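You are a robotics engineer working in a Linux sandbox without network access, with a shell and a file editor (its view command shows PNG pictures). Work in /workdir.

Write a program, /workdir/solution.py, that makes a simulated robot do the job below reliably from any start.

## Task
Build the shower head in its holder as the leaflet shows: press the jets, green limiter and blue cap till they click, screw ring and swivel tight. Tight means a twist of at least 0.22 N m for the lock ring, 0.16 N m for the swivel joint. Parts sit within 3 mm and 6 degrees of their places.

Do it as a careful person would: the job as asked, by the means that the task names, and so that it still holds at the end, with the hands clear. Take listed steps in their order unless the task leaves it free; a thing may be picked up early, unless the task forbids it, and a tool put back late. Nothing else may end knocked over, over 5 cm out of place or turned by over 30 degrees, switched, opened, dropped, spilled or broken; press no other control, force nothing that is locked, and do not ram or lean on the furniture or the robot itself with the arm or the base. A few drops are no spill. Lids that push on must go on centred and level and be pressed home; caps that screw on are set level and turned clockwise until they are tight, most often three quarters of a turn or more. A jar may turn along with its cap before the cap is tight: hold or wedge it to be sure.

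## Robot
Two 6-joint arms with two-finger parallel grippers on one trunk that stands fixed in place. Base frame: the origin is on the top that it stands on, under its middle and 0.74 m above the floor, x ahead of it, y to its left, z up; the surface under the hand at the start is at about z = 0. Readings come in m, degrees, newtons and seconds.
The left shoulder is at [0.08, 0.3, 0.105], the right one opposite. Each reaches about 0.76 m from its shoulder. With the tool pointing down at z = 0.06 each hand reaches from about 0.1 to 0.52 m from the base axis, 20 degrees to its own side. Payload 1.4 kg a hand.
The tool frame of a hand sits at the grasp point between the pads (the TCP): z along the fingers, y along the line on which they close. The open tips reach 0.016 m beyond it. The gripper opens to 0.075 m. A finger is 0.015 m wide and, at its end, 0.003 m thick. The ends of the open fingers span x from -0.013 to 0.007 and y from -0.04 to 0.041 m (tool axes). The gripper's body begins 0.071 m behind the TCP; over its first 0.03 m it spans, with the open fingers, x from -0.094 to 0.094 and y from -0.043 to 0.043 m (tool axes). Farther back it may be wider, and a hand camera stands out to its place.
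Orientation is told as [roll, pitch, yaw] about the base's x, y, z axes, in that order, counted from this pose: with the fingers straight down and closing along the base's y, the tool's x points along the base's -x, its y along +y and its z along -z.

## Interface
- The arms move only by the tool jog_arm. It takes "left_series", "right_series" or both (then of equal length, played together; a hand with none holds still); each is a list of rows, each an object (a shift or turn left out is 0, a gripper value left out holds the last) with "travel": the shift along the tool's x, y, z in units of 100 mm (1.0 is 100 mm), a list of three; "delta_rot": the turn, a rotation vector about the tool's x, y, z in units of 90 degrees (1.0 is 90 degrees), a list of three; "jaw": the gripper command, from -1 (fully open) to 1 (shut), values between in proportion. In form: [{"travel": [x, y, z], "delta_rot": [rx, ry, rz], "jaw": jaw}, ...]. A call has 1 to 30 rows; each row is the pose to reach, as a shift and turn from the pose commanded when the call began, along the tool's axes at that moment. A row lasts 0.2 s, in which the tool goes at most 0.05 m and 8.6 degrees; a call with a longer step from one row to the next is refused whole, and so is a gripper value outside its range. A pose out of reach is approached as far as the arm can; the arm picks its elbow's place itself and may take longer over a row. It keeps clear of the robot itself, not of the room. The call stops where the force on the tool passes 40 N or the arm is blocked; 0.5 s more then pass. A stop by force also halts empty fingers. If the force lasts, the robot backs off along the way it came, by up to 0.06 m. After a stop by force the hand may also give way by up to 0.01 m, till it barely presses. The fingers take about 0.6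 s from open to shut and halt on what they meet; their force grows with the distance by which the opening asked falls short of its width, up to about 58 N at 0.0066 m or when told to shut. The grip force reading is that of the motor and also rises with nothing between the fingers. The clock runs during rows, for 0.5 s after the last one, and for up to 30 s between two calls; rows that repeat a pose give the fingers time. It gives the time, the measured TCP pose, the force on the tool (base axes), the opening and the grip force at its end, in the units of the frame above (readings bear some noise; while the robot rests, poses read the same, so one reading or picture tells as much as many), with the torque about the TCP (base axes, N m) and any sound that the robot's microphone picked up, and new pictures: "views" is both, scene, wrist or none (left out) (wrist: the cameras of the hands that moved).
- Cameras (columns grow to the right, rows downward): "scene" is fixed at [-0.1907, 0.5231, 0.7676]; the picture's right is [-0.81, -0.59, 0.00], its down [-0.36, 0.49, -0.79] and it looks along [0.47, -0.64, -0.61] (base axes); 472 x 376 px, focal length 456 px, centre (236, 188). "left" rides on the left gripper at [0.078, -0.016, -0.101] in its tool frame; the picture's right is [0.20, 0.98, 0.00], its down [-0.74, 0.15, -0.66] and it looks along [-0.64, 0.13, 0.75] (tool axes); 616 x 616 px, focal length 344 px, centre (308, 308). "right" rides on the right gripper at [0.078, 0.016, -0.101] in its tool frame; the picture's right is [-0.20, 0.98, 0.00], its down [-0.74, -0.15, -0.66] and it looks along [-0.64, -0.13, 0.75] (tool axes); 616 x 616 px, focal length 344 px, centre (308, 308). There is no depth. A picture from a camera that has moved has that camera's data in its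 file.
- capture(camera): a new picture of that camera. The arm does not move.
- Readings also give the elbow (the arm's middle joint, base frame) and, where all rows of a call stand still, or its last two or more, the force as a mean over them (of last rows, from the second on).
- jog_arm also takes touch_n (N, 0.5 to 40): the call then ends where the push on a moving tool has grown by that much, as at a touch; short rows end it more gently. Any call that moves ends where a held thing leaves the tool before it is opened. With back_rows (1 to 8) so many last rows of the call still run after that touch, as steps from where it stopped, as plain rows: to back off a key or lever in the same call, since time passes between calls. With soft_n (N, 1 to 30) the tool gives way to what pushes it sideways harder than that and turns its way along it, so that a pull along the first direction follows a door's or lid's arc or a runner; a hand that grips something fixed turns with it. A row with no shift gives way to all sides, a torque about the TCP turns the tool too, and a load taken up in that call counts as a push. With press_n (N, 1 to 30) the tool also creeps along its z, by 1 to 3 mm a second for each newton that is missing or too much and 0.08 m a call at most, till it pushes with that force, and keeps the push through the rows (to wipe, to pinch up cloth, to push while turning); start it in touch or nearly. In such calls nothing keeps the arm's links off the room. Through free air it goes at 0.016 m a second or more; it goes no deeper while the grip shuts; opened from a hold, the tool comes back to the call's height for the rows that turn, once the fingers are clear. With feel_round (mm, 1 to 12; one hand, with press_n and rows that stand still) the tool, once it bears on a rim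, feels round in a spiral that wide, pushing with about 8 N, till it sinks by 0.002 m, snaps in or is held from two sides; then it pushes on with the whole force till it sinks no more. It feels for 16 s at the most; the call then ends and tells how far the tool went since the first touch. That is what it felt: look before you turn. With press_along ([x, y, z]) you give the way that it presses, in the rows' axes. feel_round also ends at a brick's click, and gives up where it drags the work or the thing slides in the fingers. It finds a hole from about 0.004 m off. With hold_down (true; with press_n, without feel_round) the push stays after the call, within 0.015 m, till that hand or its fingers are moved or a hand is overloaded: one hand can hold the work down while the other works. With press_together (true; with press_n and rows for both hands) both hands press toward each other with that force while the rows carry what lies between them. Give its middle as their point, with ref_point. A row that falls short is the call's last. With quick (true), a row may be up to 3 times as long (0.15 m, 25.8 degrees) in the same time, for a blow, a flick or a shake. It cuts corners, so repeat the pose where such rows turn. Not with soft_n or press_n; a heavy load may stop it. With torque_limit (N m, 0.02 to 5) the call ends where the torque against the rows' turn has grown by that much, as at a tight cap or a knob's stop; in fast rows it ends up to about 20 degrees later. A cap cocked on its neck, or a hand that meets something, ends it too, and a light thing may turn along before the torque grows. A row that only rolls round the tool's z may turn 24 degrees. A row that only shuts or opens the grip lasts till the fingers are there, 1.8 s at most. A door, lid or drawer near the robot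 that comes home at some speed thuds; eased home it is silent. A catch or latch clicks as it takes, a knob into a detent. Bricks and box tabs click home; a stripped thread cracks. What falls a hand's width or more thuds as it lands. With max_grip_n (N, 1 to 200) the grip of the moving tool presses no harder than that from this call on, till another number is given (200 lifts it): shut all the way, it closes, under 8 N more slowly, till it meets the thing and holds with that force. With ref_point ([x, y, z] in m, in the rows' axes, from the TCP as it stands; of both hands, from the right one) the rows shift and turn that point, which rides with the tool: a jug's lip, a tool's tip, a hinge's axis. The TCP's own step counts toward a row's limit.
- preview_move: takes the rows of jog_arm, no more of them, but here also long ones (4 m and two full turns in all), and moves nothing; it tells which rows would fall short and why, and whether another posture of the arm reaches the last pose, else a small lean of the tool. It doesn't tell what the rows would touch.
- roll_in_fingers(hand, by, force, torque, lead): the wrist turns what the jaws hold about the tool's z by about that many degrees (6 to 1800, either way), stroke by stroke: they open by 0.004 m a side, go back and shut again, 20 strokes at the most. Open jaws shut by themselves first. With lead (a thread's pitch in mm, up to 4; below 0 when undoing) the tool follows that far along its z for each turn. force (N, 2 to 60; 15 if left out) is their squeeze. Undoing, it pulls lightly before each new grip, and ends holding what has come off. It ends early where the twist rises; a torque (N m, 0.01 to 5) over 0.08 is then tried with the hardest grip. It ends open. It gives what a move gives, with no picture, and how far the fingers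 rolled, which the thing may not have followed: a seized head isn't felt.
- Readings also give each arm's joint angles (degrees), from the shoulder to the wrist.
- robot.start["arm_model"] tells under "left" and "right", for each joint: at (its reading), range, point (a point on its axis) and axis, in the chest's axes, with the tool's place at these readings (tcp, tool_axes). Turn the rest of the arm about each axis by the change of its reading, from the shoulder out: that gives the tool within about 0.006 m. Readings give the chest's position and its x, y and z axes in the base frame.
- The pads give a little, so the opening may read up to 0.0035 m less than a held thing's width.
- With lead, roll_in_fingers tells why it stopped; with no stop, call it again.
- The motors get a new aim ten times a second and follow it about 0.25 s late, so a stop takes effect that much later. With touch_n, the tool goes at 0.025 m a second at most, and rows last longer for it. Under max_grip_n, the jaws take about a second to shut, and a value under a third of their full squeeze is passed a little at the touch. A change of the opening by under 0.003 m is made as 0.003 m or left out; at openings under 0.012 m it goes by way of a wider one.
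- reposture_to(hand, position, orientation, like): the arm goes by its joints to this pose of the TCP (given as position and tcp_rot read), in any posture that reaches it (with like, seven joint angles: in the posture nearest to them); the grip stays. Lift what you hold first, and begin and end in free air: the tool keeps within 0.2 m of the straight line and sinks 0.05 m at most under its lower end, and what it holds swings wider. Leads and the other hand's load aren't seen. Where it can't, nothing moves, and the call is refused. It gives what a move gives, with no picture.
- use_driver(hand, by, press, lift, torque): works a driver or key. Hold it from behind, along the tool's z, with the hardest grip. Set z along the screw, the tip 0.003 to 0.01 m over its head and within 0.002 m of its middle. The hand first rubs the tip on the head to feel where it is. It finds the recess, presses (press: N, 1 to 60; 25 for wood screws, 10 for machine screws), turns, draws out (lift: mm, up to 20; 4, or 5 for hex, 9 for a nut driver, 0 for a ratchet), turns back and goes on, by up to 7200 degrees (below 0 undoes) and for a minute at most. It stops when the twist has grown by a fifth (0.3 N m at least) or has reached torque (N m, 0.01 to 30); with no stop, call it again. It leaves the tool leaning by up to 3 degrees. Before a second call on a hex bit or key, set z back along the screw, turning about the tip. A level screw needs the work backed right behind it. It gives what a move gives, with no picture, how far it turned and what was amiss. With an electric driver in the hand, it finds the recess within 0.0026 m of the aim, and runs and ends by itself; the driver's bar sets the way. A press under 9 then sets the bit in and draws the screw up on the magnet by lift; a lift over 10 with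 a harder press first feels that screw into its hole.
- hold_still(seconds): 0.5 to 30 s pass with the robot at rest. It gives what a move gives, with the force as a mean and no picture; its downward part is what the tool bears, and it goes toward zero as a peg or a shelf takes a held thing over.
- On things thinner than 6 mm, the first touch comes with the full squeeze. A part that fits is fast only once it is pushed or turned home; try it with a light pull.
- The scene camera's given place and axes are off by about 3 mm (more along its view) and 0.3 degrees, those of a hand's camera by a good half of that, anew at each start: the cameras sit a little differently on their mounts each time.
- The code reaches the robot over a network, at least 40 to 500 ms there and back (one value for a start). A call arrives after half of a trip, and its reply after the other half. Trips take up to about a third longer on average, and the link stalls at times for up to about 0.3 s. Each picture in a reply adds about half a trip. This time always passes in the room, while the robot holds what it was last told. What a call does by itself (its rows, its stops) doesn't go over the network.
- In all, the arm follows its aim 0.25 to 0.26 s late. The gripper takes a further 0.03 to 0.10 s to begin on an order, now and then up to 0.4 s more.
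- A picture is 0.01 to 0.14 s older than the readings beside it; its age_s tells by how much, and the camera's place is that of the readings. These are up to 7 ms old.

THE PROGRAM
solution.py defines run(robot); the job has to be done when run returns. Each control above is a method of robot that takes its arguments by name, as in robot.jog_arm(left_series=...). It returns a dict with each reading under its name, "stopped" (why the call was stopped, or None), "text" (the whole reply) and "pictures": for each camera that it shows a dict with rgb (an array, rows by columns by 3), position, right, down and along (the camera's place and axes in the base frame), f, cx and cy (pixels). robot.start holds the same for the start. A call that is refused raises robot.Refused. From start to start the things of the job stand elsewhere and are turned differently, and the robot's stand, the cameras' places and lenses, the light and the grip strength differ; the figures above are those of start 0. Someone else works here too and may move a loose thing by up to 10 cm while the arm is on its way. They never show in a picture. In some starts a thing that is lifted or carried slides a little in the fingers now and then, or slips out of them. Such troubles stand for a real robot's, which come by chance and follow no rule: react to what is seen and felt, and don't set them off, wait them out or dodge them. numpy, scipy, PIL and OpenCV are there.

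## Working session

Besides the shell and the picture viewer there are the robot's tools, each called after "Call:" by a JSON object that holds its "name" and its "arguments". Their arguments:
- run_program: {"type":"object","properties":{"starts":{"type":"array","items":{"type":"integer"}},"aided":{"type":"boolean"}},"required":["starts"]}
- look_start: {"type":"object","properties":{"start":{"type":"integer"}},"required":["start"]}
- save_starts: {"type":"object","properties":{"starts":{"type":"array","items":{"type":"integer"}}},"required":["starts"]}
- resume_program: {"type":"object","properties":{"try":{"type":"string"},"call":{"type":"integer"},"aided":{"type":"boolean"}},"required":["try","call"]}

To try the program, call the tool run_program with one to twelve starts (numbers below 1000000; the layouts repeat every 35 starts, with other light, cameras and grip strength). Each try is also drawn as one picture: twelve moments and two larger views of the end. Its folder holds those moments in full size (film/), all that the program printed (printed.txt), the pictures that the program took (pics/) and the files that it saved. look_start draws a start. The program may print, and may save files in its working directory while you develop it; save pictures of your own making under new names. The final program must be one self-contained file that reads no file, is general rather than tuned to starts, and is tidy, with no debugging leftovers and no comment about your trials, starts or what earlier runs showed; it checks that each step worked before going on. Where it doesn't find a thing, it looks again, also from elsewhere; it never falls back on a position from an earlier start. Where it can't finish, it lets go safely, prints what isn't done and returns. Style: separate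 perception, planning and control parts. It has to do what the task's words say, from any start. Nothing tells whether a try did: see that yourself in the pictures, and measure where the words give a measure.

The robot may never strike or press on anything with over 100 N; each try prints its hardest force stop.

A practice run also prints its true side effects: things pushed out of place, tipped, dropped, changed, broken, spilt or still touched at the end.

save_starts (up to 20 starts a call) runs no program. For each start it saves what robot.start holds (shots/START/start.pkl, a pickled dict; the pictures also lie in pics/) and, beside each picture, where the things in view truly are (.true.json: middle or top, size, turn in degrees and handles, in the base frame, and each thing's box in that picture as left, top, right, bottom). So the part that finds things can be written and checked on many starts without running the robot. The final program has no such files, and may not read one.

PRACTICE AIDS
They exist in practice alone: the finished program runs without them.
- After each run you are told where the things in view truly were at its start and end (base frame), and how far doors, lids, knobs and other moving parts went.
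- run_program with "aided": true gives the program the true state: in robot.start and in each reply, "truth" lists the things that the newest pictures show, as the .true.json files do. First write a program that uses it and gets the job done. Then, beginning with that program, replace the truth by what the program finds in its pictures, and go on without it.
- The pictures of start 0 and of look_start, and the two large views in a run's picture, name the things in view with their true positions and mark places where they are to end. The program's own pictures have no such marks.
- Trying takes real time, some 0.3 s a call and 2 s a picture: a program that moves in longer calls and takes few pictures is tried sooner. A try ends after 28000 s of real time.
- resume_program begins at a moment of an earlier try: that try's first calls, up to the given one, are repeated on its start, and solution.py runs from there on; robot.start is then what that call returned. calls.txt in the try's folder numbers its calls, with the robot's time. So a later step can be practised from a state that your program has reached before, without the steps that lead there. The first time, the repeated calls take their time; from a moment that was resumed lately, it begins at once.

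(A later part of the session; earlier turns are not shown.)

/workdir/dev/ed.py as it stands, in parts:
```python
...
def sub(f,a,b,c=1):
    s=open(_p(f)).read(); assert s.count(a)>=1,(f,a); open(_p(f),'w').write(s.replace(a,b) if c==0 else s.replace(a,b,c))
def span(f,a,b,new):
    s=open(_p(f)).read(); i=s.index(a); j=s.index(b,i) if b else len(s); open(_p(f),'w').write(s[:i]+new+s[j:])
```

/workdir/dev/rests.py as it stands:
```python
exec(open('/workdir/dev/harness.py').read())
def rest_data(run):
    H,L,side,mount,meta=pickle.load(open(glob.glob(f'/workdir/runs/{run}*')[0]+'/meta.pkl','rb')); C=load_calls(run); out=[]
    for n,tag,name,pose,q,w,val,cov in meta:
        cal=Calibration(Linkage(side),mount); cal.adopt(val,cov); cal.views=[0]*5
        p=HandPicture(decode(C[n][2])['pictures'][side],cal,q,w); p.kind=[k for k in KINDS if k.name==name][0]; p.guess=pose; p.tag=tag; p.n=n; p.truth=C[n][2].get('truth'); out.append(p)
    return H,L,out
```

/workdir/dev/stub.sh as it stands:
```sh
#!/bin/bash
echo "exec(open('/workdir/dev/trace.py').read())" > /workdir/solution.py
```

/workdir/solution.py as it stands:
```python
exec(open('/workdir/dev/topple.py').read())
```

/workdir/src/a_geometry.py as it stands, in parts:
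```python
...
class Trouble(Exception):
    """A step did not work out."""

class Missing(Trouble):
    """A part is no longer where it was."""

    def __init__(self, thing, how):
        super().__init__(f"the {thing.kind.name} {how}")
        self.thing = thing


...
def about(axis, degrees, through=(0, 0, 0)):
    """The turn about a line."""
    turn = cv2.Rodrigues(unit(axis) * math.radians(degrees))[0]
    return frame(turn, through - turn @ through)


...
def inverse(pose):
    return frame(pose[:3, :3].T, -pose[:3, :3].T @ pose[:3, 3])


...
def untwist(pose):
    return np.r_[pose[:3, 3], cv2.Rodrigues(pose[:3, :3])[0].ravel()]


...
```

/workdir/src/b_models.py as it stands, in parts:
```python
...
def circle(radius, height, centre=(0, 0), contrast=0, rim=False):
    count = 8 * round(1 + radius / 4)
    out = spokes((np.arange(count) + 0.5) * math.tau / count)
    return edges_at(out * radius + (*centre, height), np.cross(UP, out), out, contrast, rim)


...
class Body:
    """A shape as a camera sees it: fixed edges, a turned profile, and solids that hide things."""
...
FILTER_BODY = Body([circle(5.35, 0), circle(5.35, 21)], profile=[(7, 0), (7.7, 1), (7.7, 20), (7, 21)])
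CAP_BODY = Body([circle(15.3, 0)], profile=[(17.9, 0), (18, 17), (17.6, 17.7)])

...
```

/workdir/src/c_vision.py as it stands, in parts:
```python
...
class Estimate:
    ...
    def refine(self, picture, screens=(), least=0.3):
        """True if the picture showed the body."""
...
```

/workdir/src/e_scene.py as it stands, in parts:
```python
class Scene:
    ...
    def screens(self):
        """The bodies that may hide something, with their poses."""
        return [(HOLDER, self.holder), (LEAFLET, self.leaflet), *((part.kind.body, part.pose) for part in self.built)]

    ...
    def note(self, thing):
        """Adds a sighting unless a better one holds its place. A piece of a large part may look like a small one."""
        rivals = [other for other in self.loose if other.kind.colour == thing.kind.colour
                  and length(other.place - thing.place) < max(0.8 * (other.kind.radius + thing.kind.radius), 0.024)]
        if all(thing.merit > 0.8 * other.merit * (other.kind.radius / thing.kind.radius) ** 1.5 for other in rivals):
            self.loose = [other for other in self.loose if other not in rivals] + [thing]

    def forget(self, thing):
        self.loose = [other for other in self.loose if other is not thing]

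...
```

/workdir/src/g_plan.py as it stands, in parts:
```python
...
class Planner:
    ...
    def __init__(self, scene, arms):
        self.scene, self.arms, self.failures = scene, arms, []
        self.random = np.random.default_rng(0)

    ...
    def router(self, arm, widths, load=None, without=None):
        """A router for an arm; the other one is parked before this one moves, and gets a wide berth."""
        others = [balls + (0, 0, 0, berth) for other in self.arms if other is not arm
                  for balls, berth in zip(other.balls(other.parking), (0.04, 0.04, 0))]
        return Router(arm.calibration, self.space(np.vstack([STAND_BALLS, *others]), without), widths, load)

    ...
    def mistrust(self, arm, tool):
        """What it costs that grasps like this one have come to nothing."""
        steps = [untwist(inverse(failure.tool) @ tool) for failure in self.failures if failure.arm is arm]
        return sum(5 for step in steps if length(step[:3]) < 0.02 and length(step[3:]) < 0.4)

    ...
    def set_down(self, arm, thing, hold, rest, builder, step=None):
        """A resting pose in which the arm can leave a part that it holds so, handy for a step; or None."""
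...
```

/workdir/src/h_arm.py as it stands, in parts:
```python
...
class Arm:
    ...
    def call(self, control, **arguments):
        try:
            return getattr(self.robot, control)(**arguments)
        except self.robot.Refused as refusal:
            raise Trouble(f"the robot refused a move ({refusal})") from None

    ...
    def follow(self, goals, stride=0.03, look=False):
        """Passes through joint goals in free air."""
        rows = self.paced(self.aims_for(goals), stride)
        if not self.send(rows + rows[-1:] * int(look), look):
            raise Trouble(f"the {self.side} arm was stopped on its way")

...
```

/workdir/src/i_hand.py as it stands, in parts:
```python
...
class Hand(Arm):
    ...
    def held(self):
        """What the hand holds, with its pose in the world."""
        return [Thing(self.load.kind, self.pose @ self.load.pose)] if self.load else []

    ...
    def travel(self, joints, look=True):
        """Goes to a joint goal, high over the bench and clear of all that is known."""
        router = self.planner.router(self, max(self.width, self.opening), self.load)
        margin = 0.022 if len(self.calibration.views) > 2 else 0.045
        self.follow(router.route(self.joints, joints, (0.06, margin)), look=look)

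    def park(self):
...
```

```bash
cd /workdir; cat src/j_fit.py src/k_job.py
```

```text
# =============================================================================
# Control: putting a part in
# =============================================================================

class Fitting:
    """One step of the leaflet, from the moment that a hand holds the part.

    mark is the plate's pose as the hand has last seen it; held and yaw tell how the hand comes at the part.
    """

    def __init__(self, hand, step):
        self.hand, self.step, self.scene, self.planner = hand, step, hand.scene, hand.planner
        self.mark, self.entry, self.held = self.scene.holder @ self.scene.plate, None, None
        self.offset, self.yaw, self.height = np.zeros(3), 0.0, step.free
        self.part = Thing(step.kind, self.mark @ shift(step.spot + UP * step.home))
        self.hover = self.planner.hover_height(step)
        self.left = self.fast = False

    def part_pose(self, height, turn=0.0):
        return stance(carry(self.mark, self.step.spot) + self.offset + UP * height, self.yaw + turn)

    def tool_pose(self, height, turn=0.0):
        return self.part_pose(height, turn) @ inverse(self.held)

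    def foot(self):
        """Where the foot of the held part is, from the middle of its place at the level of the bench."""
        return (self.hand.pose @ self.held)[:3, 3] - carry(self.mark, self.step.spot)

    def plan_on(self, held, entry):
        self.held, self.entry, self.offset = held, entry, np.zeros(3)
        self.yaw = entry.yaw + wrapped(bearing(self.mark[:, 0]) - bearing(self.scene.holder[:, 0]))

    # ---- looking

    def sight_mark(self, picture):
        """Finds the plate, which has some play in the holder, by what the part is to be lined up with."""
        seen = self.hand.calibrate(picture)
        holder, doubt = (self.scene.holder, picture.doubt(self.scene.holder)) if seen is None else (seen, 0)
        body, at = self.step.guide
        guide = Estimate(body, holder @ self.scene.plate @ at, spread((0.6, 0.6, 0.1), (0.05, 0.05, 0.6)) + doubt)
        found = guide.refine(picture, [screen for screen in self.hand.screens()[1:] if screen[0] is not body], 0.4)
        if not found and seen is None:
            return
        top = UP * max(self.step.mouth - at[2, 3], 0)
        place = carry(guide.pose, top) - UP * at[2, 3] - top
        self.mark = stance(place, bearing((guide.pose if body is PLATE else holder @ self.scene.plate)[:, 0]))
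        if found and seen is not None and body in (PLATE, STEM):
            plate = inverse(stance(holder[:3, 3], bearing(holder[:, 0]))) @ self.mark
            self.scene.plate = between(self.scene.plate, stance(plate[:3, 3] * (1, 1, 0), bearing(plate[:, 0])), 0.5)

    def look_from_near(self, tool, body, pose, shunned=()):
        """A picture of a body on the holder from near a tool pose."""
        joints = self.planner.vantage(self.hand, tool, body, pose, shunned)
        self.hand.travel(self.hand.joints_for(tool) if joints is None else joints)
        picture = self.hand.picture()
        if self.hand.load:
            self.hand.watch_load(picture)
        self.sight_mark(picture)
        return picture

    def in_place(self):
        """Looks whether the part sits in its place, fast or not, and notes how high."""
        step, hand, tried = self.step, self.hand, []
        if self.part not in self.scene.built:
            self.scene.built.append(self.part)
        for _ in range(3):
            picture = self.look_from_near(hand.pose, step.kind.body, self.part.pose, tried)
            tried.append(hand.joints)
            expected = self.mark @ shift(step.spot + UP * (step.home if self.fast else self.height))
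            part = Estimate(step.kind.body, expected, spread((0.7, 0.7, 2.5), (1, 1, 2)))
            screens = [screen for screen in self.scene.screens() if screen[0] is not part.body]
            if part.refine(picture, screens, 0.3 if step.kind.chrome else 0.45) and part.match.count > 20:
                self.height = (part.pose - self.mark)[2, 3]
                if step.home - 2.5 * MM < self.height < (step.home if self.fast else step.free) + 2.5 * MM:
                    return True
        self.scene.built.remove(self.part)
        return False

    # ---- putting in

    def line_up(self):
        """Carries the part over its place and measures both."""
        hand, (body, at) = self.hand, self.step.guide
        for count in range(4):
            entry = self.planner.entry(hand, self.step, hand.load.pose)
            if not entry:
                raise Trouble(f"the {self.step.kind.name} can't be put in as it is held")
            self.plan_on(hand.load.pose, entry)
            if count == 0:
                self.look_from_near(self.tool_pose(self.hover), body, self.mark @ at)
                continue
            hand.travel(hand.joints_for(self.tool_pose(self.hover)))
            hand.watch_load(hand.picture())
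            if tilt_of(hand.pose @ hand.load.pose) < 4:
                break
        self.plan_on(hand.load.pose, self.entry)

    def enter(self):
        """Dips the part at its place and around it till it passes the rim."""
        hand, step = self.hand, self.step
        depth = min(6 * MM, step.mouth - step.free + 2 * MM)
        rings = [radius * MM * out for radius, count in ((0, 3), (1.1, 6), (2.2, 10))
                 for out in spokes(np.arange(count) * math.tau / count)]
        hand.move_straight(self.tool_pose(step.mouth + 9 * MM))
        trailing = np.zeros(3)
        for aside in rings:
            self.offset = aside - trailing
            hand.glide_down(self.tool_pose(step.mouth - depth), depth + 5 * MM)
            foot = self.foot()
            if foot[2] < step.mouth - min(3.2 * MM, step.mouth - step.free - 1.2 * MM) or self.clicked():
                self.offset = foot * (1, 1, 0)
                return
            trailing = trailing + 0.5 * (foot - aside) * (1, 1, 0)
            if length(trailing) > 5 * MM:
                break
        self.offset = np.zeros(3)
        raise Trouble(f"the {step.kind.name} doesn't go in")

    def lower(self):
        """Slides the part down as far as it goes freely."""
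        hand, step = self.hand, self.step
        if self.foot()[2] > step.free + 6 * MM:
            hand.move_straight(self.tool_pose(step.free + 4 * MM))
        for depth, turn in ((2, 0), (4, 3), (4, -3), (6, 0)):
            if self.foot()[2] < step.free + 1.2 * MM:
                return
            hand.send(hand.aims_for([hand.joints_for(self.tool_pose(step.free - depth * MM, turn))] * 2))
        if self.foot()[2] > step.free + 2.5 * MM:
            raise Trouble(f"the {step.kind.name} sticks on its way down")

    def leave(self):
        """Opens the fingers and goes up till they are clear of the part."""
        hand, step = self.hand, self.step
        hand.let_go()
        self.left = True
        hand.rise(self.hover - step.home + (0.01 if step.spot.any() else -0.01))

    def put_in(self):
        step = self.step
        self.line_up()
        self.hand.sounds.clear()
        self.enter()
        self.lower()
        if step.fixing == "snap":
            self.push(range(9, 25, 3))
        elif step.fixing == "screw":
            self.turn(self.foot()[2], self.entry.stroke)
        self.leave()
        self.fast = step.fixing == "rest" or (step.fixing == "snap" and self.clicked())

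    # ---- making fast

    def come_down(self, way):
        """Brings the empty hand down to the part in its place, for holding or for pressing it."""
        hand = self.hand
        hold, entry = self.planner.best_hold(hand, self.step, way)
        hand.opening = hold.width and opened(hold.width)
        self.plan_on(hold.pose, entry)
        above = self.tool_pose(self.height + 0.025)
        hand.travel(hand.joints_for(above))
        picture, kind = hand.picture(), self.step.kind
        self.sight_mark(picture)
        part = Estimate(kind.body, self.part_pose(self.height), spread((1, 1, 1), (0.5, 0.5, 1)))
        if part.refine(picture, [screen for screen in self.scene.screens() if screen[0] is not kind.body]):
            self.mark = shift((part.pose - self.part_pose(self.height))[:3, 3]) @ self.mark
        hand.move_straight(self.tool_pose(self.height + 0.008))
        hand.approach(self.tool_pose(self.height))

    def secure(self):
        if self.step.fixing == "screw":
            self.screw()
        else:
            self.press_from_above()

    def clicked(self):
        return any("snap" in sound or "click" in sound for sound in self.hand.sounds)

    def push(self, forces):
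        """Pushes straight down, harder each time, till the part clicks."""
        hand = self.hand
        joints, point = hand.joints, carry(self.mark, self.step.spot) + UP * self.step.free
        for force in forces:
            if self.clicked() or not hand.send([hand.pushing(joints, point, -UP * force)] * 2):
                break

    def press_from_above(self):
        """Presses the part with the tips of the shut fingers."""
        hand = self.hand
        self.come_down(pressing)
        hand.glide_down(self.tool_pose(self.height - 6 * MM), 0.006)
        self.push(range(12, 37, 4))
        hand.relax()
        hand.rise(0.03)
        hand.grip(opened(self.step.kind.grip_width))
        self.fast = self.clicked()

    def screw(self):
        """Turns the part clockwise, stroke by stroke, till it is tight."""
        hand, step = self.hand, self.step
        self.come_down(holding)
        total = 0.0
        while total < 2200:
            hand.shut_on(Load(step.kind, self.held, step.kind.grip_width))
            self.offset = self.foot() * (1, 1, 0)
            turned, self.fast = self.turn(self.foot()[2], self.entry.stroke)
            if self.fast:
                return self.leave()
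            total += turned
            self.height, self.offset = max(self.height - PITCH * turned / 360, step.home), np.zeros(3)
            hand.let_go()
            hand.follow([hand.joints_for(self.tool_pose(self.height + 3 * MM, -back)) for back in np.r_[turned:0:-10, 0]])
            hand.approach(self.tool_pose(self.height), 0.003)
        raise Trouble(f"the {step.kind.name} doesn't get tight")

    def turn(self, height, stroke):
        """One stroke under a light push; gives how far the hand turned and whether the part is tight."""
        hand = self.hand

        def aims(turns):
            goals = [hand.joints_for(self.tool_pose(height - PITCH * turn / 360, -turn)) for turn in turns]
            return [hand.pushing(aim, self.part_pose(height)[:3, 3], -3 * UP) for aim in hand.aims_for(goals)]

        def turned():
            return wrapped(self.yaw - bearing((hand.pose @ self.held)[:, 0]))

        if hand.send(aims(range(5, stroke + 1, 5)), torque_limit=0.17):
            return turned(), False
        self.offset, twists = self.foot() * (1, 1, 0), []
        for turn in np.arange(turned() + 2, stroke + 6, 2):
            hand.send(aims([turn]) * 2)
            twists.append(hand.torque[2])
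            if twists[-1] > self.step.twist + 0.23:
                return turned(), True
            if len(twists) > 5 and max(twists[-4:]) < 0.15:
                break
        return max(turned(), 10), len(twists) > 8 and np.median(twists[-8:]) > self.step.twist + 0.1
# =============================================================================
# Control: the whole job
# =============================================================================

class Job:
    def __init__(self, robot):
        self.robot, self.scene, self.builder, self.active = robot, Scene(), None, None
        self.hands = [Hand(robot, side, self.scene) for side in ("right", "left")]
        self.planner = Planner(self.scene, self.hands)
        self.to_do = list(STEPS)
        for hand in self.hands:
            hand.planner = self.planner

    def overview(self):
        return Picture(self.robot.capture(camera="scene")["pictures"]["scene"], "scene")

    def first_looks(self):
        """Pictures that can be had before anything is known, each with the hand that took it."""
        yield self.overview(), None
        yield Picture(self.robot.start["pictures"]["scene"], "scene"), None
        for swing in (20, 50, 0, 75, -25):
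            for hand in self.hands:
                hand.follow([DRAWN_IN + (swing, 0, 0, 0, 0, 0)], look=True)
                yield hand.picture(), hand
            yield self.overview(), None

    def find_fixtures(self):
        scene, pictures = self.scene, []
        for picture, hand in self.first_looks():
            if scene.holder is None:
                scene.holder = find_holder(picture, scene.masks(picture))
            if not hand or (scene.holder is not None and hand.calibrate(picture) is not None):
                pictures.append(picture)
            if scene.holder is not None:
                leaflet = find_leaflet(pictures, [scene.masks(each) for each in pictures], scene.holder)
                if leaflet is not None:
                    return scene.settle(scene.holder, leaflet)
        raise Trouble("the holder and the leaflet weren't found")

    def get_ready(self):
        for hand in self.hands:
            hand.draw_in()
        self.find_fixtures()
        for hand in self.hands:
            hand.parking = self.planner.parking(hand)
        self.hands.sort(key=lambda hand: length(self.scene.holder[:3, 3] - hand.linkage.root) - 0.03 * hand.linkage.sign)
        for hand in self.hands:
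            self.use(hand).get_bearings()
        if not self.planner.able:
            raise Trouble("neither hand sees the holder")
        self.builder = self.planner.able[0]
        self.search(lambda: not self.unfound(), None, 10)

    def use(self, hand):
        """Clears the way for a hand."""
        for other in self.hands:
            if other is not hand:
                other.park()
        self.active = hand
        return hand

    def unfound(self):
        kinds = [step.kind for step in self.to_do]
        return [kind for kind in KINDS if len(self.scene.of_kind(kind)) < kinds.count(kind)]

    def search(self, found, around, views):
        """Looks at those parts of the bench that haven't been seen, first near a place, till found() holds."""
        scene = self.scene
        weights = np.exp(-np.linalg.norm(scene.cells - scene.holder[:3, 3], axis=1) ** 2 / (2 * 0.22 ** 2))
        if around is not None:
            weights += 30 * np.exp(-np.linalg.norm((scene.cells - around)[:, :2], axis=1) ** 2 / (2 * 0.075 ** 2))
        weights *= self.planner.space(STAND_BALLS).distances(scene.cells + UP * 0.005)[1:].min(0) > 0
        for count in range(views):
            if not found() and count % 4 == 1:
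                scene.update(self.overview(), self.planner.robot_balls())
            if found():
                break
            wanted = weights.reshape(scene.unseen.shape) * (scene.unseen + 0.02)
            hand, joints = self.planner.search_view(wanted, self.active)
            if hand:
                self.use(hand).opening = OPEN
                hand.travel(joints)
                hand.look()
        return found()

    def plan(self, step, may_relay):
        """A grasp for a part of the step's kind, and the rest in which to set it down first, if it has to be."""
        things = sorted(self.scene.of_kind(step.kind), key=lambda thing: -thing.merit)
        grasps = [self.planner.direct_grasp(hand, thing, step) for thing in things for hand in self.planner.able]
        best = max(filter(None, grasps), key=lambda grasp: grasp.ease + 4 * (grasp.arm is self.active), default=None)
        if best and (best.ease > 35 or not may_relay):
            return best, None
        for thing in things:
            relay = self.planner.relay(self.builder, thing, step, 11 if may_relay else 30)
            if relay and not (best and relay[0].ease - tilt_cost(relay[0].hold.tilt) + 18 < best.ease):
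                return relay
        if best:
            return best, None
        for thing in things:
            self.scene.forget(thing)
        raise Trouble(f"no {step.kind.name} lies where it can be taken")

    def fetch(self, step):
        """Gives a hand that holds a part for the step."""
        relays = 0
        for _ in range(12):
            if not self.search(lambda: self.scene.of_kind(step.kind), None, 14):
                raise Trouble(f"no {step.kind.name} was found")
            grasp, rest = self.plan(step, relays == 0)
            hand = self.use(grasp.arm)
            thing, picture = hand.hover_over(grasp)
            if thing:
                hand.close_on(grasp, thing, picture)
                hand.lift()
                if rest is None:
                    return hand
                self.set_down(hand, rest, step)
                relays += 1
        raise Trouble(f"the {step.kind.name} couldn't be brought to hand")

    def set_down(self, hand, rest, step):
        for _ in range(4):
            pose = self.planner.set_down(hand, hand.held[0], hand.load, rest, self.builder, step)
            if pose is None:
                break
            hand.travel(hand.joints_for(shift(UP * 0.035) @ pose @ inverse(hand.load.pose)))
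            hand.watch_load(hand.look())
            gaps = self.planner.router(hand, hand.width, hand.load).gaps(hand.joints_for(pose @ inverse(hand.load.pose)))
            if gaps[1] > 4 * MM:
                return hand.put_down(pose)
        raise Trouble(f"no spot was found for the {step.kind.name}")

    def free_hands(self, step):
        """Brings the hands back to free air, empty."""
        for hand in self.hands:
            if hand.pose[2, 3] < 0.2:
                hand.rise(HOVER)
            if hand.load:
                self.set_down(hand, step.kind.rests[0], step)

    def carry_out(self, step):
        """Takes a part, puts it in and makes it fast, looking after each of these and mending what went wrong."""
        fitting = trouble = None
        for _ in range(12):
            try:
                if trouble:
                    fitting = None if fitting and fitting.hand.load and not fitting.left else fitting
                    self.free_hands(step)
                if fitting and self.use(fitting.hand) and fitting.in_place():
                    if fitting.fast:
                        return
                    fitting.secure()
                else:
                    if fitting or isinstance(trouble, Missing):
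                        self.scene.unseen[:] = True
                        near = trouble.thing.place if isinstance(trouble, Missing) else fitting.part.place
                        fitting = None
                        self.search(lambda: step.kind not in self.unfound(), near, 8)
                    fitting = Fitting(self.fetch(step), step)
                    fitting.put_in()
                trouble = None
            except Trouble as new_trouble:
                trouble = new_trouble
                print(f"Trying again: {trouble}.")
        raise trouble or Trouble(f"the {step.kind.name} doesn't get fast in its place")

    def build(self):
        self.get_ready()
        while self.to_do:
            self.carry_out(self.to_do[0])
            self.to_do.pop(0)

    def finish(self):
        for hand in self.hands:
            hand.park()


def run(robot):
    job = Job(robot)
    try:
        job.build()
        print("The shower head is built.")
    except Trouble as trouble:
        print(f"Giving up: {trouble}. Not done: {', '.join(step.kind.name for step in job.to_do)}.")
    job.finish()
```

```bash
cd /workdir; cat dev/trace.py dev/harness.py dev/ed.py; cat dev/bench.py dev/bench2.sh; ls runs | tail -30
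```

```text
"""dev-only tracing around the real program"""
exec(open('/workdir/dev/harness.py').read())
import builtins,traceback,functools
_log=open('log.txt','w')
def print(*a,**k): builtins.print(*a,**k,file=_log,flush=True)
class Rec:
    def __init__(s,robot,first=0):
        s._r=robot; s.start=robot.start; s.Refused=robot.Refused; s.n=first; s.truth=[]; s.f=open('calls.pkl','wb'); s.keep('start',{},robot.start)
    def keep(s,name,kw,r):
        d=dict(r); d['pictures']={c:{**p,'rgb':cv2.imencode('.png',p['rgb'],[cv2.IMWRITE_PNG_COMPRESSION,1])[1]} for c,p in (r.get('pictures') or {}).items()}
        pickle.dump((s.n,name,kw,d),s.f); s.f.flush(); s.last=r
        if r.get('pictures') and 'truth' in r: s.truth=r['truth']
        e=extra(r) if name in('jog_arm','reposture_to') else ''
        if e and e!='heard: snap' and 'torque grew' not in e: print(f'      #{s.n} !! {e[:230]}')
    def __getattr__(s,name):
        if name.startswith('__'): raise AttributeError(name)
        def call(**kw):
            s.n+=1; r=getattr(s._r,name)(**kw); s.keep(name,kw,r); return r
        return call
REC=None; JOB=None
def V(v,n=1): return '('+' '.join(f'{x:.{n}f}' for x in v)+')'
def after(cls,name,fn):
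    old=getattr(cls,name)
    @functools.wraps(old)
    def new(self,*a,**k):
        t=time.process_time(); r=old(self,*a,**k); s=fn(self,r,*a,**k); t=time.process_time()-t
        if s: print(f'#{REC.n} {name} {s}'+(f' [{t:.0f}s]' if t>3 else ''))
        return r
    setattr(cls,name,new)
def tr(kind,place,r=.03):
    T=[t for t in REC.truth if KIND.get(t['name']) is kind and length(np.array(t['centre'][:2])-place[:2])<r]
    return ' '.join(f"T{V(carry(inverse(JOB.scene.holder),np.array(t['centre']))*1e3,0)}/{t.get('tilt')}" for t in T[:2])
def hp(p): return V(carry(inverse(JOB.scene.holder),p)*1e3,0)
def held_s(h): return f'{V(h[:3,3]*1e3)} ax{V(h[:2,2]*57.3)}'
QUAL=[]
_locate=locate
def locate(*a,**k): m=_locate(*a,**k); QUAL.append(m); return m
def q(i=-1): return f'q{QUAL[i].quality:.2f}/{QUAL[i].count}'
after(Scene,'settle',lambda s,r,*a:f'holder {V(s.holder[:2,3]*1e3,0)} {bearing(s.holder[:,0]):.1f} leaflet {hp(s.leaflet[:3,3])}')
after(Hand,'get_bearings',lambda s,r:f'{s.side} views {len(s.calibration.views)} off {V(np.degrees(s.calibration.values[:6]))} loose {len(s.scene.loose)}')
after(Job,'search',lambda s,r,f,a,n:(f'{bool(r)} '+' '.join(f'{t.kind.name[:3]}{hp(t.place)}{t.merit:.0f}' for t in s.scene.loose)) if n!=14 else None)
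after(Job,'plan',lambda s,r,st,*a:f'{st.kind.name} {hp(r[0].thing.place)} tilt0 {tilt_of(r[0].thing.pose):.0f} by {r[0].arm.side} tilt {r[0].hold.tilt:.0f} w {r[0].hold.width*1e3:.0f} ease {r[0].ease:.1f} '+('direct' if r[1] is None else f'relay to {tilt_of(r[1]):.0f}'))
after(Hand,'hover_over',lambda s,r,g:'REPLAN' if r[0] is None else None)
after(Hand,'close_on',lambda s,r,*a:f'{held_s(s.load.pose)} {q()} w {s.width}')
def _wl(old):
    def new(s,p):
        h=s.load.pose; old(s,p); d=inverse(h)@s.load.pose
        print(f'#{REC.n}   load {held_s(s.load.pose)} d{V((s.load.pose-h)[:3,3]*1e3)} {angle_between(d[:3,2],UP):.1f}deg {q(-4)} {max(m.quality for m in QUAL[-3:]):.2f} w {s.width}')
    return new
Hand.watch_load=_wl(Hand.watch_load)
after(Hand,'put_down',lambda s,r,p:f'{hp(p[:3,3])} now '+' '.join(f'{t.kind.name[:3]}{hp(t.place)}{t.merit:.0f}/{tilt_of(t.pose):.0f} {tr(t.kind,t.place)}' for t in s.scene.loose if length(t.place-p[:3,3])<.06))
after(Fitting,'line_up',lambda s,r:f'yaw {wrapped(s.yaw-bearing(s.mark[:3,3]-s.hand.linkage.root)):.0f} stroke {s.entry.stroke} ease {s.entry.ease:.1f}')
PECKS=[]; FIT=[None]
def _enter(old):
    def new(s):
        PECKS.clear(); FIT[0]=s
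        try: old(s)
        finally: FIT[0]=None; print(f'#{REC.n} enter',*PECKS)
    return new
Fitting.enter=_enter(Fitting.enter)
after(Arm,'glide_down',lambda s,r,*a:FIT[0] and PECKS.append(V((FIT[0].foot()-UP*FIT[0].step.mouth)*1e3)))
after(Fitting,'lower',lambda s,r:f'{V((s.foot()-UP*s.step.free)*1e3)}' if abs(s.foot()[2]-s.step.free)>.0012 else None)
after(Fitting,'push',lambda s,r,f:f'{s.clicked()} F {s.hand.reply[s.hand.side+"_contact_force"]} {V((s.foot()-UP*s.step.home)*1e3)}')
TW=[]
_note=Arm.note
def _n(s,r): _note(s,r); TW.append(s.torque[2])
Arm.note=_n
def _turn(old):
    def new(s,*a):
        TW.clear(); r=old(s,*a); print(f'#{REC.n}   turn {r[0]:.0f} {r[1]} {V((s.foot()-UP*s.step.home)*1e3)} w {s.hand.width} T {V(TW,2)}'); return r
    return new
Fitting.turn=_turn(Fitting.turn)
after(Fitting,'in_place',lambda s,r:f'{s.step.kind.name} {r} fast {s.fast} h {(s.height-s.step.home)*1e3:.1f} {q()} {tr(s.step.kind,carry(s.mark,s.step.spot),.02)}')
after(Fitting,'sight_mark',lambda s,r,p:f'holder {q(-2)} guide {q()} mark {V(carry(inverse(s.scene.holder),s.mark[:3,3])*1e3)} plate {V(s.scene.plate[:2,3]*1e3)} {bearing(s.scene.plate[:,0]):.1f}')
after(Fitting,'come_down',lambda s,r,*a:f'tilt {180-tilt_of(s.held):.0f} stroke {s.entry.stroke} {q()} mark {V(carry(inverse(s.scene.holder),s.mark[:3,3])*1e3)}')
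_run=run
def _init(old):
    def new(s,robot): global JOB; JOB=s; old(s,robot)
    return new
Job.__init__=_init(Job.__init__)
def run(robot):
    global REC
    REC=Rec(robot); t=time.process_time()
    try: _run(REC)
    except Exception: print(traceback.format_exc())
    print(f'cpu {time.process_time()-t:.0f}')
exec(open('/workdir/dev/lib.py').read())
def load_calls(run):
    f=open(glob.glob(f'/workdir/runs/{run}*')[0]+'/calls.pkl','rb'); out={}
    while True:
        try: n,name,kw,d=pickle.load(f)
        except (EOFError,pickle.UnpicklingError): return out
        out[n]=(name,kw,d)
def decode(d): return {**d,'pictures':{c:{**p,'rgb':cv2.imdecode(p['rgb'],1)} for c,p in d['pictures'].items()}}
def extra(r): return ' | '.join(l for l in r['text'].split('\n') if not l.startswith(('left_','right_','chest','clock','right joints allow','left joints allow','stops so far')))
KIND={'jet insert':JET,'water spreader':SPREADER,'back shell':SHELL,'lock ring':RING,'flow limiter':LIMITER,'swivel joint':SWIVEL,'grit filter':FILTER,'dust cap':CAP}
def all_truth(start):
    seen={}
    for f in glob.glob(f'/workdir/shots/{start}/pics/*.true.json'):
        for t in json.load(open(f))['things']: seen[(t['name'],tuple(t['centre'][:2]))]=t
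    return list(seen.values())
def survey_data(run):
    d=pickle.load(open(glob.glob(f'/workdir/runs/{run}*')[0]+'/meta.pkl','rb')); C=load_calls(run); cal=Calibration(Linkage('right'),d['cal'][0]); cal.adopt(*d['cal'][1:]); d['pics']=[]; d['calibration']=cal; d['start']=decode(C[0][2])
    for tag,side,n,q,w,tr in d['meta']:
        if side in C[n][2]['pictures']: p=HandPicture(decode(C[n][2])['pictures'][side],cal,q,w); p.tag,p.truth=tag,tr; d['pics'].append(p)
    return d
def pics(run,ns,crop=(150,100,470,420),sc=1.5,cols=3,cam=None,gamma=.7):
    C=load_calls(run); ims=[]
    for n in ns:
        for c,data in decode(C[n][2])['pictures'].items():
            if cam in (None,c): ims.append(draw(Picture(data,c),[],sc=sc,crop=crop,gamma=gamma,text=str(n)))
    tile(ims,cols)
def aims_of(C,side='right'):
    """joint aims of each row of each call, by chaining the rows"""
    L=Linkage(side); d=C[0][2]; cmd=pose_from_reading(d[side+'_position'],d[side+'_tcp_rot']); out={}
    for n in sorted(C):
        name,kw,d=C[n]
        if name=='reposture_to' and kw['hand']==side: cmd=pose_from_reading(kw['position'],kw['orientation'])
        if name=='jog_arm' and side+'_series' in kw:
            P=[cmd@twist(np.r_[np.array(r['travel'])/10,np.array(r['delta_rot'])*math.pi/2]) for r in kw[side+'_series']]
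            out[n]=[L.solve(p) for p in P]; cmd=P[-1]
            if 'now the measured one' in d['text']: cmd=pose_from_reading(d[side+'_position'],d[side+'_tcp_rot'])
    return out
def reading(d,side='right'): return Linkage(side).solve(pose_from_reading(d[side+'_position'],d[side+'_tcp_rot']))
class Stop(BaseException): pass
class Replay:
    class Refused(Exception): pass
    def __init__(s,run,last): s.C=load_calls(run); s.n=0; s.last=last; s.start=decode(s.C[0][2])
    def __getattr__(s,name):
        if name.startswith('__'): raise AttributeError(name)
        def call(**kw):
            s.n+=1
            if s.n>s.last: raise Stop()
            assert s.C[s.n][0]==name,(s.n,name,s.C[s.n][0]); return decode(s.C[s.n][2])
        return call
def replay(run,last):
    """runs the program on the recorded replies till it asks for call last+1; gives the job and the stack's locals"""
    job=Job(Replay(run,last))
    try: job.build()
    except Stop as e:
        tb=e.__traceback__; frames={}
        while tb: frames[tb.tb_frame.f_code.co_name]=tb.tb_frame.f_locals; tb=tb.tb_next
        return job,frames
def _p(f): return f'/workdir/src/{f}.py' if '/' not in f else f
def sub(f,a,b,c=1):
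    s=open(_p(f)).read(); assert s.count(a)>=1,(f,a); open(_p(f),'w').write(s.replace(a,b) if c==0 else s.replace(a,b,c))
def span(f,a,b,new):
    s=open(_p(f)).read(); i=s.index(a); j=s.index(b,i) if b else len(s); open(_p(f),'w').write(s[:i]+new+s[j:])
"""offline planner check from the true layouts: bench.py LAYOUTS [moves]"""
exec(open('/workdir/dev/harness.py').read())
class Fake:
    class Refused(Exception): pass
    def __init__(s,start): s.start=pickle.load(open(f'/workdir/shots/{start}/start.pkl','rb'))
def job_for(s):
    job=Job(Fake(s)); T=all_truth(s); S=job.scene
    H=[t for t in T if t['name']=='shower face plate'][0]; L=[t for t in T if t['name']=='leaflet'][0]
    S.settle(stance((*H['centre'][:2],0),H['yaw']+90),stance((*L['centre'][:2],0),L['yaw']+90))
    for t in T:
        k=KIND.get(t['name'])
        if k: S.loose.append(Thing(k,stance((*t['centre'][:2],0),t['yaw'])@k.rests[1 if k is SWIVEL else 0],20))
    for h in job.hands: h.calibration.views=[0]*5; h.joints=DRAWN_IN
    for h in job.hands: h.parking=h.joints=job.planner.parking(h)
    job.hands.sort(key=lambda hand: length(S.holder[:3,3]-hand.linkage.root)-0.03*hand.linkage.sign)
    job.builder=job.active=job.hands[0]
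    return job
def hp(job,p): return '('+' '.join(f'{x:.0f}' for x in carry(inverse(job.scene.holder),p)[:2]*1e3)+')'
def play(job,step):
    S,P=job.scene,job.planner; out=''
    for relays in range(5):
        grasp,rest=job.plan(step,relays==0); job.active=grasp.arm; th=grasp.thing
        out+=f"{grasp.arm.side[0]}{grasp.hold.tilt:.0f}{'e'*int(grasp.hold.width==th.kind.height)}/{grasp.ease:.0f}"
        S.forget(th)
        if rest is None: return out
        pose=P.set_down(grasp.arm,th,grasp.hold,rest,job.builder,step)
        if pose is None: raise Trouble('no spot')
        out+=f'>{tilt_of(rest):.0f} '; S.loose.append(Thing(th.kind,th.kind.settled(pose),20))
    raise Trouble('loops')
def bench(s,mutate=None):
    job=job_for(s); S=job.scene; line_=[]; bad=[]
    if mutate: mutate(job)
    for step in STEPS:
        if S.of_kind(step.kind):
            t0=time.time(); where=' '.join(hp(job,t.place)+(f'/{tilt_of(t.pose):.0f}@{bearing(t.pose[:,2]):.0f}' if not t.upright else '') for t in S.of_kind(step.kind))
            try: line_.append(play(job,step))
            except Trouble as e: line_.append('FAIL'); bad.append(f'{step.kind.name} {where} {e}'[:110]); [S.forget(t) for t in S.of_kind(step.kind)[:1]]
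            if time.time()-t0>12: line_[-1]+=f'[{time.time()-t0:.0f}s]'
        S.built.append(Thing(step.kind,S.holder@shift(step.spot+UP*step.home)))
    return line_,bad
if __name__=='__main__':
    for s in eval(sys.argv[1]):
        l,b=bench(s); print(s,' | '.join(l),*['\n     '+x for x in b],flush=True)
#!/bin/bash
export OMP_NUM_THREADS=1; cd /workdir
python3 dev/bench.py "($1)[0::2]" > /tmp/b0.txt 2>&1 &  python3 dev/bench.py "($1)[1::2]" > /tmp/b1.txt 2>&1; wait; cat /tmp/b0.txt /tmp/b1.txt
029_start0
029_start1
029_start2
029_start3
030_start0
031_start0
031_start2
032_start10
032_start12
032_start4
032_start5
032_start6
032_start7
032_start8
032_start9
033_start9
034_start13
034_start14
034_start15
034_start16
034_start17
034_start19
034_start20
034_start21
035_start18
035_start21
036_start18
036_start21
037_start18
037_start21
```

```bash
cd /workdir; cat dev/topple.py dev/rest_test.py; ls shots/11; cat shots/11/pics/000_scene.true.json | head -60
```

```text
"""dev: lays each small part down and turns it over, taking pictures with the truth"""
exec(open('/workdir/dev/trace.py').read())
def _go(robot):
    job=Job(robot); job.get_ready(); P=job.planner; S=job.scene; hand=job.use(job.builder); meta=[]
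    def shots(thing,tag):
        for yaw,lean,dist in ((0,10,.2),(60,20,.2),(-60,20,.2),(20,0,.33)):
            j=P.view(P.router(hand,OPEN),thing.place,dist,yaw,lean,(0.03,0.02))
            if j is not None:
                hand.opening=OPEN; hand.travel(j); hand.calibrate(hand.picture())
                meta.append((REC.n,tag,thing.kind.name,thing.pose,hand.joints,hand.width,hand.calibration.values,hand.calibration.covariance))
        pickle.dump((S.holder,S.leaflet,hand.side,hand.calibration.mount,meta),open('meta.pkl','wb'))
    def move(thing,rest):
        for g in P.grasps(hand,thing,holds_between(thing.kind,thing.pose,rest))[:8]:
            if P.set_down(hand,thing,g.hold,rest,hand) is not None: break
        else: print('no way',thing.kind.name,tilt_of(thing.pose),tilt_of(rest)); return None
        hand.opening=opened(g.hold.width); hand.travel(hand.joints_for(shift(UP*HOVER)@g.tool))
        print('tilt',g.hold.tilt,g.ease); hand.close_on(g,thing,hand.picture()); hand.lift()
        pose=P.set_down(hand,hand.held[0],hand.load,rest,hand)
        if pose is None: print('slid'); pose=P.set_down(hand,hand.held[0],g.hold,rest,hand)
        hand.travel(hand.joints_for(shift(UP*.035)@pose@inverse(hand.load.pose)))
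        look=hand.look; hand.look=lambda:None; hand.put_down(pose); hand.look=look
        t=S.loose[-1]; r=min(t.kind.rests,key=lambda r:abs(tilt_of(r)-tilt_of(rest))); t.pose=stance(t.place*(1,1,0),bearing(pose[:,2]))@r
        return t
    for kind,tilts in ((JET,(58,104,166)),(LIMITER,(65,90,168)),(FILTER,(80,168)),(CAP,(80,166)),(RING,(80,)),(SWIVEL,(172,))):
        job.search(lambda:S.of_kind(kind),None,14); job.use(hand)
        things=[t for t in S.of_kind(kind) if t.upright or kind is SWIVEL]
        thing=min(things,key=lambda t:abs(length(t.place-hand.linkage.root)-.3))
        try:
            print(kind.name)
            for tilt in tilts:
                thing=move(thing,kind.resting(tilt))
                if not thing: break
                shots(thing,tilt); print('   truth',tr(kind,thing.place,.1))
        except Trouble as e: print('trouble',e); hand.rise(HOVER)
_run=_go
exec(open('/workdir/dev/rests.py').read())
def table(S,p,kind,place):
    masks=S.masks(p); clear=S.clear_view(p,STAND_BALLS,()); u=p.pixels(carry(inverse(p.pose),place)); mask=masks[kind.colour]&clear
    if kind.colour=='pale': mask=cv2.morphologyEx(cv2.morphologyEx(mask,cv2.MORPH_OPEN,np.ones((3,3),np.uint8)),cv2.MORPH_CLOSE,np.ones((5,5),np.uint8))
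    B=[b for b in blobs(mask,20) if length(b.mean(0)-u)<40]
    if not B: return None
    pa=Patch(p,B[0],clear); out={}
    for rest in kind.rests:
        R=[]
        for g in pa.guesses(kind,rest):
            m=locate(p,kind.body,g,on_bench(g,2,7)+p.doubt(g),S.screens()); R.append((pa.overlap(kind,p.pose@m.pose),m.quality,m.count,p.pose@m.pose))
        if R: out[round(tilt_of(rest))]=R
    return out
if __name__=='__main__':
  rows=[]
  for run in ('037_start21','037_start18'):
    H,L,P=rest_data(run); S=Scene(); S.settle(H,L); t0=time.time()
    for p in P:
        true=min((round(tilt_of(r)) for r in p.kind.rests+[about(X,180)]),key=lambda t:abs(t-p.tag))
        if p.kind.reversible and true==180: true=0
        T=table(S,p,p.kind,carry(p.guess,p.kind.middle))
        if T: rows.append((p.kind.name,true,p.guess,T))
        for t in p.truth or []:
            k=KIND.get(t['name'])
            if k and k.waist and not t.get('tilt') and length(np.array(t['centre'])-p.pose[:3,3])<.33 and p.shows(carry(inverse(p.pose),np.array([t['centre']])))[0]:
                T=table(S,p,k,np.array(t['centre']))
                if T: rows.append((k.name,0,None,T))
    print(time.time()-t0)
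  pickle.dump(rows,open('/tmp/rows.pkl','wb'))
pics
start.pkl
{"time_s": 0.0, "things": [{"name": "water spreader", "centre": [0.355, 0.159, 0.007], "size": [0.08, 0.08, 0.014], "yaw": 37.0, "tilt": 0, "foot_top_z": [0.0, 0.014], "box": [155, 86, 183, 113]}, {"name": "back shell", "centre": [0.787, 0.077, 0.024], "size": [0.12, 0.12, 0.048], "yaw": 178.0, "tilt": 0, "foot_top_z": [0.0, 0.048], "box": [301, 105, 345, 149]}, {"name": "grit filter", "centre": [0.391, -0.205, 0.011], "size": [0.016, 0.016, 0.021], "yaw": 167.0, "tilt": 0, "foot_top_z": [0.0, 0.021], "box": [175, 224, 181, 230]}, {"name": "jet insert", "centre": [0.416, -0.096, 0.01], "size": [0.027, 0.027, 0.02], "yaw": -144.0, "tilt": 0, "foot_top_z": [0.0, 0.02], "box": [184, 182, 194, 192]}, {"name": "jet insert", "centre": [0.262, -0.192, 0.01], "size": [0.027, 0.027, 0.02], "yaw": 178.0, "tilt": 0, "foot_top_z": [0.0, 0.02], "box": [125, 217, 135, 227]}, {"name": "jet insert", "centre": [0.691, 0.003, 0.01], "size": [0.027, 0.027, 0.02], "yaw": 170.0, "tilt": 0, "foot_top_z": [0.0, 0.02], "box": [284, 148, 294, 157]}, {"name": "jet insert", "centre": [0.468, -0.115, 0.01], "size": [0.027, 0.027, 0.02], "yaw": 158.0, "tilt": 0, "foot_top_z": [0.0, 0.02], "box": [202, 190, 212, 199]}, {"name": "lock ring", "centre": [0.733, -0.116, 0.006], "size": [0.036, 0.036, 0.012], "yaw": 129.0, "tilt": 0, "foot_top_z": [0.0, 0.012], "box": [298, 188, 312, 202]}, {"name": "flow limiter", "centre": [0.438, 0.012, 0.008], "size": [0.018, 0.018, 0.016], "yaw": 116.0, "tilt": 0, "foot_top_z": [0.0, 0.016], "box": [194, 145, 201, 152]}, {"name": "swivel joint", "centre": [0.531, 0.134, 0.016], "size": [0.032, 0.032, 0.054], "yaw": 136.0, "tilt": 92, "foot_top_z": [-0.001, 0.033], "box": [221, 96, 242, 117]}, {"name": "dust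 cap", "centre": [0.359, -0.028, 0.009], "size": [0.036, 0.036, 0.018], "yaw": -134.0, "tilt": 0, "foot_top_z": [0.0, 0.018], "box": [161, 156, 175, 170]}, {"name": "leaflet", "centre": [0.644, 0.287, 0.133], "size": [0.42, 0.193, 0.265], "yaw": -3.0, "tilt": 0, "foot_top_z": [0.0, 0.265], "box": [195, 0, 365, 93]}, {"name": "shower face plate", "centre": [0.558, 0.01, 0.053], "size": [0.12, 0.12, 0.082], "yaw": 0.0, "tilt": 0, "foot_top_z": [0.012, 0.094], "box": [219, 128, 263, 171]}]}
```

```bash
cd /workdir; grep -h "close_on" runs/03[1-7]*/log.txt | awk '{for(i=1;i<=NF;i++) if($i ~ /^q[01]\./){split(substr($i,2),a,"/"); q=a[1]; n=a[2]}; w=$NF; if (w ~ /s\]/) w=$(NF-1); printf "%.0f %s %s\n", w*1000, q, n}' | sort -n | awk '{k=$1; if(!(k in mn)||$2<mn[k]) mn[k]=$2; c[k]++; if(!(k in nn)||$3<nn[k]) nn[k]=$3; all[k]=all[k]" "($2<0.75?$2:"")} END{for(k in c) print k, c[k], mn[k], nn[k], all[k]}' | sort -n | tr -s ' '; tail -40 runs/034_start19/log.txt | cut -c1-200
```

```text
14 18 0.68 59 0.68 
16 21 0.45 50 0.45 0.51 0.61 0.68 
19 2 0.30 70 0.30 0.52
20 91 0.29 61 0.29 
21 1 0.84 87 
25 4 0.73 75 0.73 0.74 
28 1 0.72 186 0.72
29 32 0.41 151 0.41 0.45 0.45 0.52 0.52 0.53 0.53 0.54 0.54 0.55 0.57 0.58 0.60 0.60 0.61 0.62 0.64 0.65 0.66 0.66 0.67 0.67 0.68 0.68 0.68 0.69 0.70 0.73 
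30 6 0.58 181 0.58 0.65 0.67 0.68 0.71 
31 7 0.65 173 0.65 0.66 0.69 0.70 0.73 0.74 
32 8 0.66 111 0.66 0.74 
33 1 0.84 133 
34 11 0.61 71 0.61 0.61 0.67 
35 20 0.57 72 0.57 0.59 0.63 0.64 0.72 
36 5 0.46 263 0.46 0.46 0.58 0.70 0.72
37 4 0.49 252 0.49 0.55 0.62 
#235   load (1.6 -0.2 25.2) ax(-10.4 0.3) d(-0.1 -0.0 0.2) 0.2deg q0.71/41 0.71 w 0.0159
#235 sight_mark holder q0.83/137 guide q0.65/44 mark (0.6 -0.0 -0.3) plate (0.3 -0.0) -0.1
#236   load (1.4 -0.3 25.4) ax(-10.6 0.4) d(-0.2 -0.1 0.2) 0.2deg q0.75/42 0.75 w 0.0159
#236 line_up yaw -4 stroke 0 ease 20.8
#238 enter (0.8 0.9 -6.6)
#238 lower (0.8 0.9 -1.6)
#241 push True F [0.1, 0.3, 13.9] (1.0 0.4 -3.0)
#245 sight_mark holder q0.77/130 guide q0.00/6 mark (0.5 -0.3 -0.1) plate (0.3 -0.0) -0.1
#245 in_place limiter True fast True h -0.5 q0.88/48 T(-1 -2 96)/0
Trying again: no swivel lies where it can be taken.
Trying again: no swivel lies where it can be taken.
#250 plan swivel (112 -49 16) tilt0 92 by left tilt -52 ease 16.8 relay to 0
#252 hover_over REPLAN
Trying again: no swivel lies where it can be taken.
Trying again: no swivel lies where it can be taken.
#256 plan swivel (111 -49 18) tilt0 92 by right tilt -52 ease 16.2 relay to 0
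#258 hover_over REPLAN
Trying again: no swivel lies where it can be taken.
#261 plan swivel (109 -49 16) tilt0 92 by left tilt -52 ease 13.5 relay to 0
#263 hover_over REPLAN
Trying again: no swivel lies where it can be taken.
#265 plan swivel (111 -49 17) tilt0 92 by right tilt -52 ease 15.5 relay to 0
Trying again: the swivel isn't where it was seen.
#270 search True fil(133 220 10)29 cap(-154 151 9)94 swi(108 -46 15)6
#270 plan swivel (108 -46 15) tilt0 92 by left tilt -52 ease 13.6 relay to 0
#272 hover_over REPLAN
Trying again: no swivel lies where it can be taken.
#275 plan swivel (110 -50 16) tilt0 92 by left tilt -52 ease 13.0 relay to 0
#276 hover_over REPLAN
Trying again: no swivel lies where it can be taken.
#278 plan swivel (110 -49 16) tilt0 92 by left tilt -52 ease 13.5 relay to 0
#279 hover_over REPLAN
#279 plan swivel (-187 454 14) tilt0 92 by left tilt -52 ease 21.9 relay to 0
Trying again: the swivel has been moved.
#282 search True fil(133 220 10)29 cap(-154 151 9)94 swi(109 -49 16)33
Trying again: no swivel lies where it can be taken.
#285 plan swivel (-189 509 17) tilt0 92 by left tilt 92 ease 25.5 relay to 92
Trying again: the swivel has been moved.
Giving up: the swivel has been moved. Not done: swivel, filter, cap.
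cpu 59
```

```bash
cd /workdir; cat > /tmp/e1.py <<'EOF'
exec(open('/workdir/dev/ed.py').read())
sub('b_models','CAP_BODY = Body([circle(15.3, 0)]','CAP_BODY = Body([circle(15.5, 0)]')
sub('e_scene','''            self.loose = [other for other in self.loose if other not in rivals] + [thing]
''','''            if thing.kind.reversible and any(other.pose[:3, 2] @ thing.pose[:3, 2] < -0.5 for other in rivals):
                thing.pose = thing.pose @ about(Y, 180, thing.kind.middle)
            self.loose = [other for other in self.loose if other not in rivals] + [thing]
''')
sub('g_plan','self.scene, self.arms, self.failures = scene, arms, []','self.scene, self.arms, self.tried, self.caution = scene, arms, [], 0.0')
sub('g_plan','''        """What it costs that grasps like this one have come to nothing."""
        steps = [untwist(inverse(failure.tool) @ tool) for failure in self.failures if failure.arm is arm]''','''        """What it costs that grasps like this one have been tried before."""
        steps = [untwist(inverse(grasp.tool) @ tool) for grasp in self.tried if grasp.arm is arm]''')
sub('i_hand','''        margin = 0.022 if len(self.calibration.views) > 2 else 0.045
        self.follow(router.route(self.joints, joints, (0.06, margin)), look=look)
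''','''        margin = self.planner.caution + (0.022 if len(self.calibration.views) > 2 else 0.045)
        route = [self.joints, *router.route(self.joints, joints, (0.06, margin))]
        try:
            self.follow(route[1:], look=look)
        except Blocked:
            self.planner.caution = min(self.planner.caution + 0.012, 0.036)
            self.retreat(route, router)
            raise

    def retreat(self, route, router):
        """Goes back to the start of a route from somewhere on it."""
        detours = [router.span(a, self.joints) + router.span(self.joints, b) - router.span(a, b)
                   for a, b in zip(route, route[1:])]
        self.follow(route[int(np.argmin(detours))::-1])
''')
sub('a_geometry','''class Missing(Trouble):''','''class Blocked(Trouble):
    """An arm didn't get to where it was sent."""


class Missing(Trouble):''')
sub('h_arm','raise Trouble(f"the robot refused a move ({refusal})") from None','raise Blocked(f"the robot refused a move ({refusal})") from None')
sub('h_arm','raise Trouble(f"the {self.side} arm was stopped on its way")','raise Blocked(f"the {self.side} arm was stopped on its way")')
sub('i_hand','''        self.scene.forget(thing)

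        def tool_pose():
            estimate.refine(picture, self.scene.screens())
            if estimate.match.count > 15 and estimate.match.quality < 0.2:
''','''        self.scene.forget(thing)
        self.planner.tried.append(grasp)

        def tool_pose():
            estimate.refine(picture, self.scene.screens())
            if estimate.match.count > 15 and estimate.match.quality < (0.25 if kind.chrome else 0.35):
''')
sub('k_job','''    def set_down(self, hand, rest, step):
        for _ in range(4):
            pose = self.planner.set_down(hand, hand.held[0], hand.load, rest, self.builder, step)
            if pose is None:
                break
''','''    def set_down(self, hand, rest, step):
        """Leaves what a hand holds on the bench: in this rest and handy for the step if it can, else anyhow."""
        rests = [rest, *(other for other in step.kind.releases + step.kind.rests[2:] if other is not rest)]
        for _ in range(4):
            poses = (self.planner.set_down(hand, hand.held[0], hand.load, rest, self.builder, purpose)
                     for purpose in (step, None) for rest in rests)
            pose = next((pose for pose in poses if pose is not None), None)
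            if pose is None:
                break
''')
sub('k_job','''                trouble = new_trouble
''','''                trouble = new_trouble
                self.scene.upset.add(step.kind)
''')
sub('k_job','self.set_down(hand, step.kind.rests[0], step)','self.set_down(hand, step.kind.releases[0], step)')
EOF
python3 /tmp/e1.py; dev/stub.sh; grep -n "upset" src/*.py
```

```text
src/e_scene.py:4:    upset holds the kinds of which a part may have fallen over.
src/e_scene.py:11:        self.loose, self.built, self.upset, self.palettes, self.plate = [], [], set(), {}, np.eye(4)
src/e_scene.py:88:                       for rest in (kind.rests if kind in self.upset else kind.usual_rests)]
src/k_job.py:168:                self.scene.upset.add(step.kind)
```

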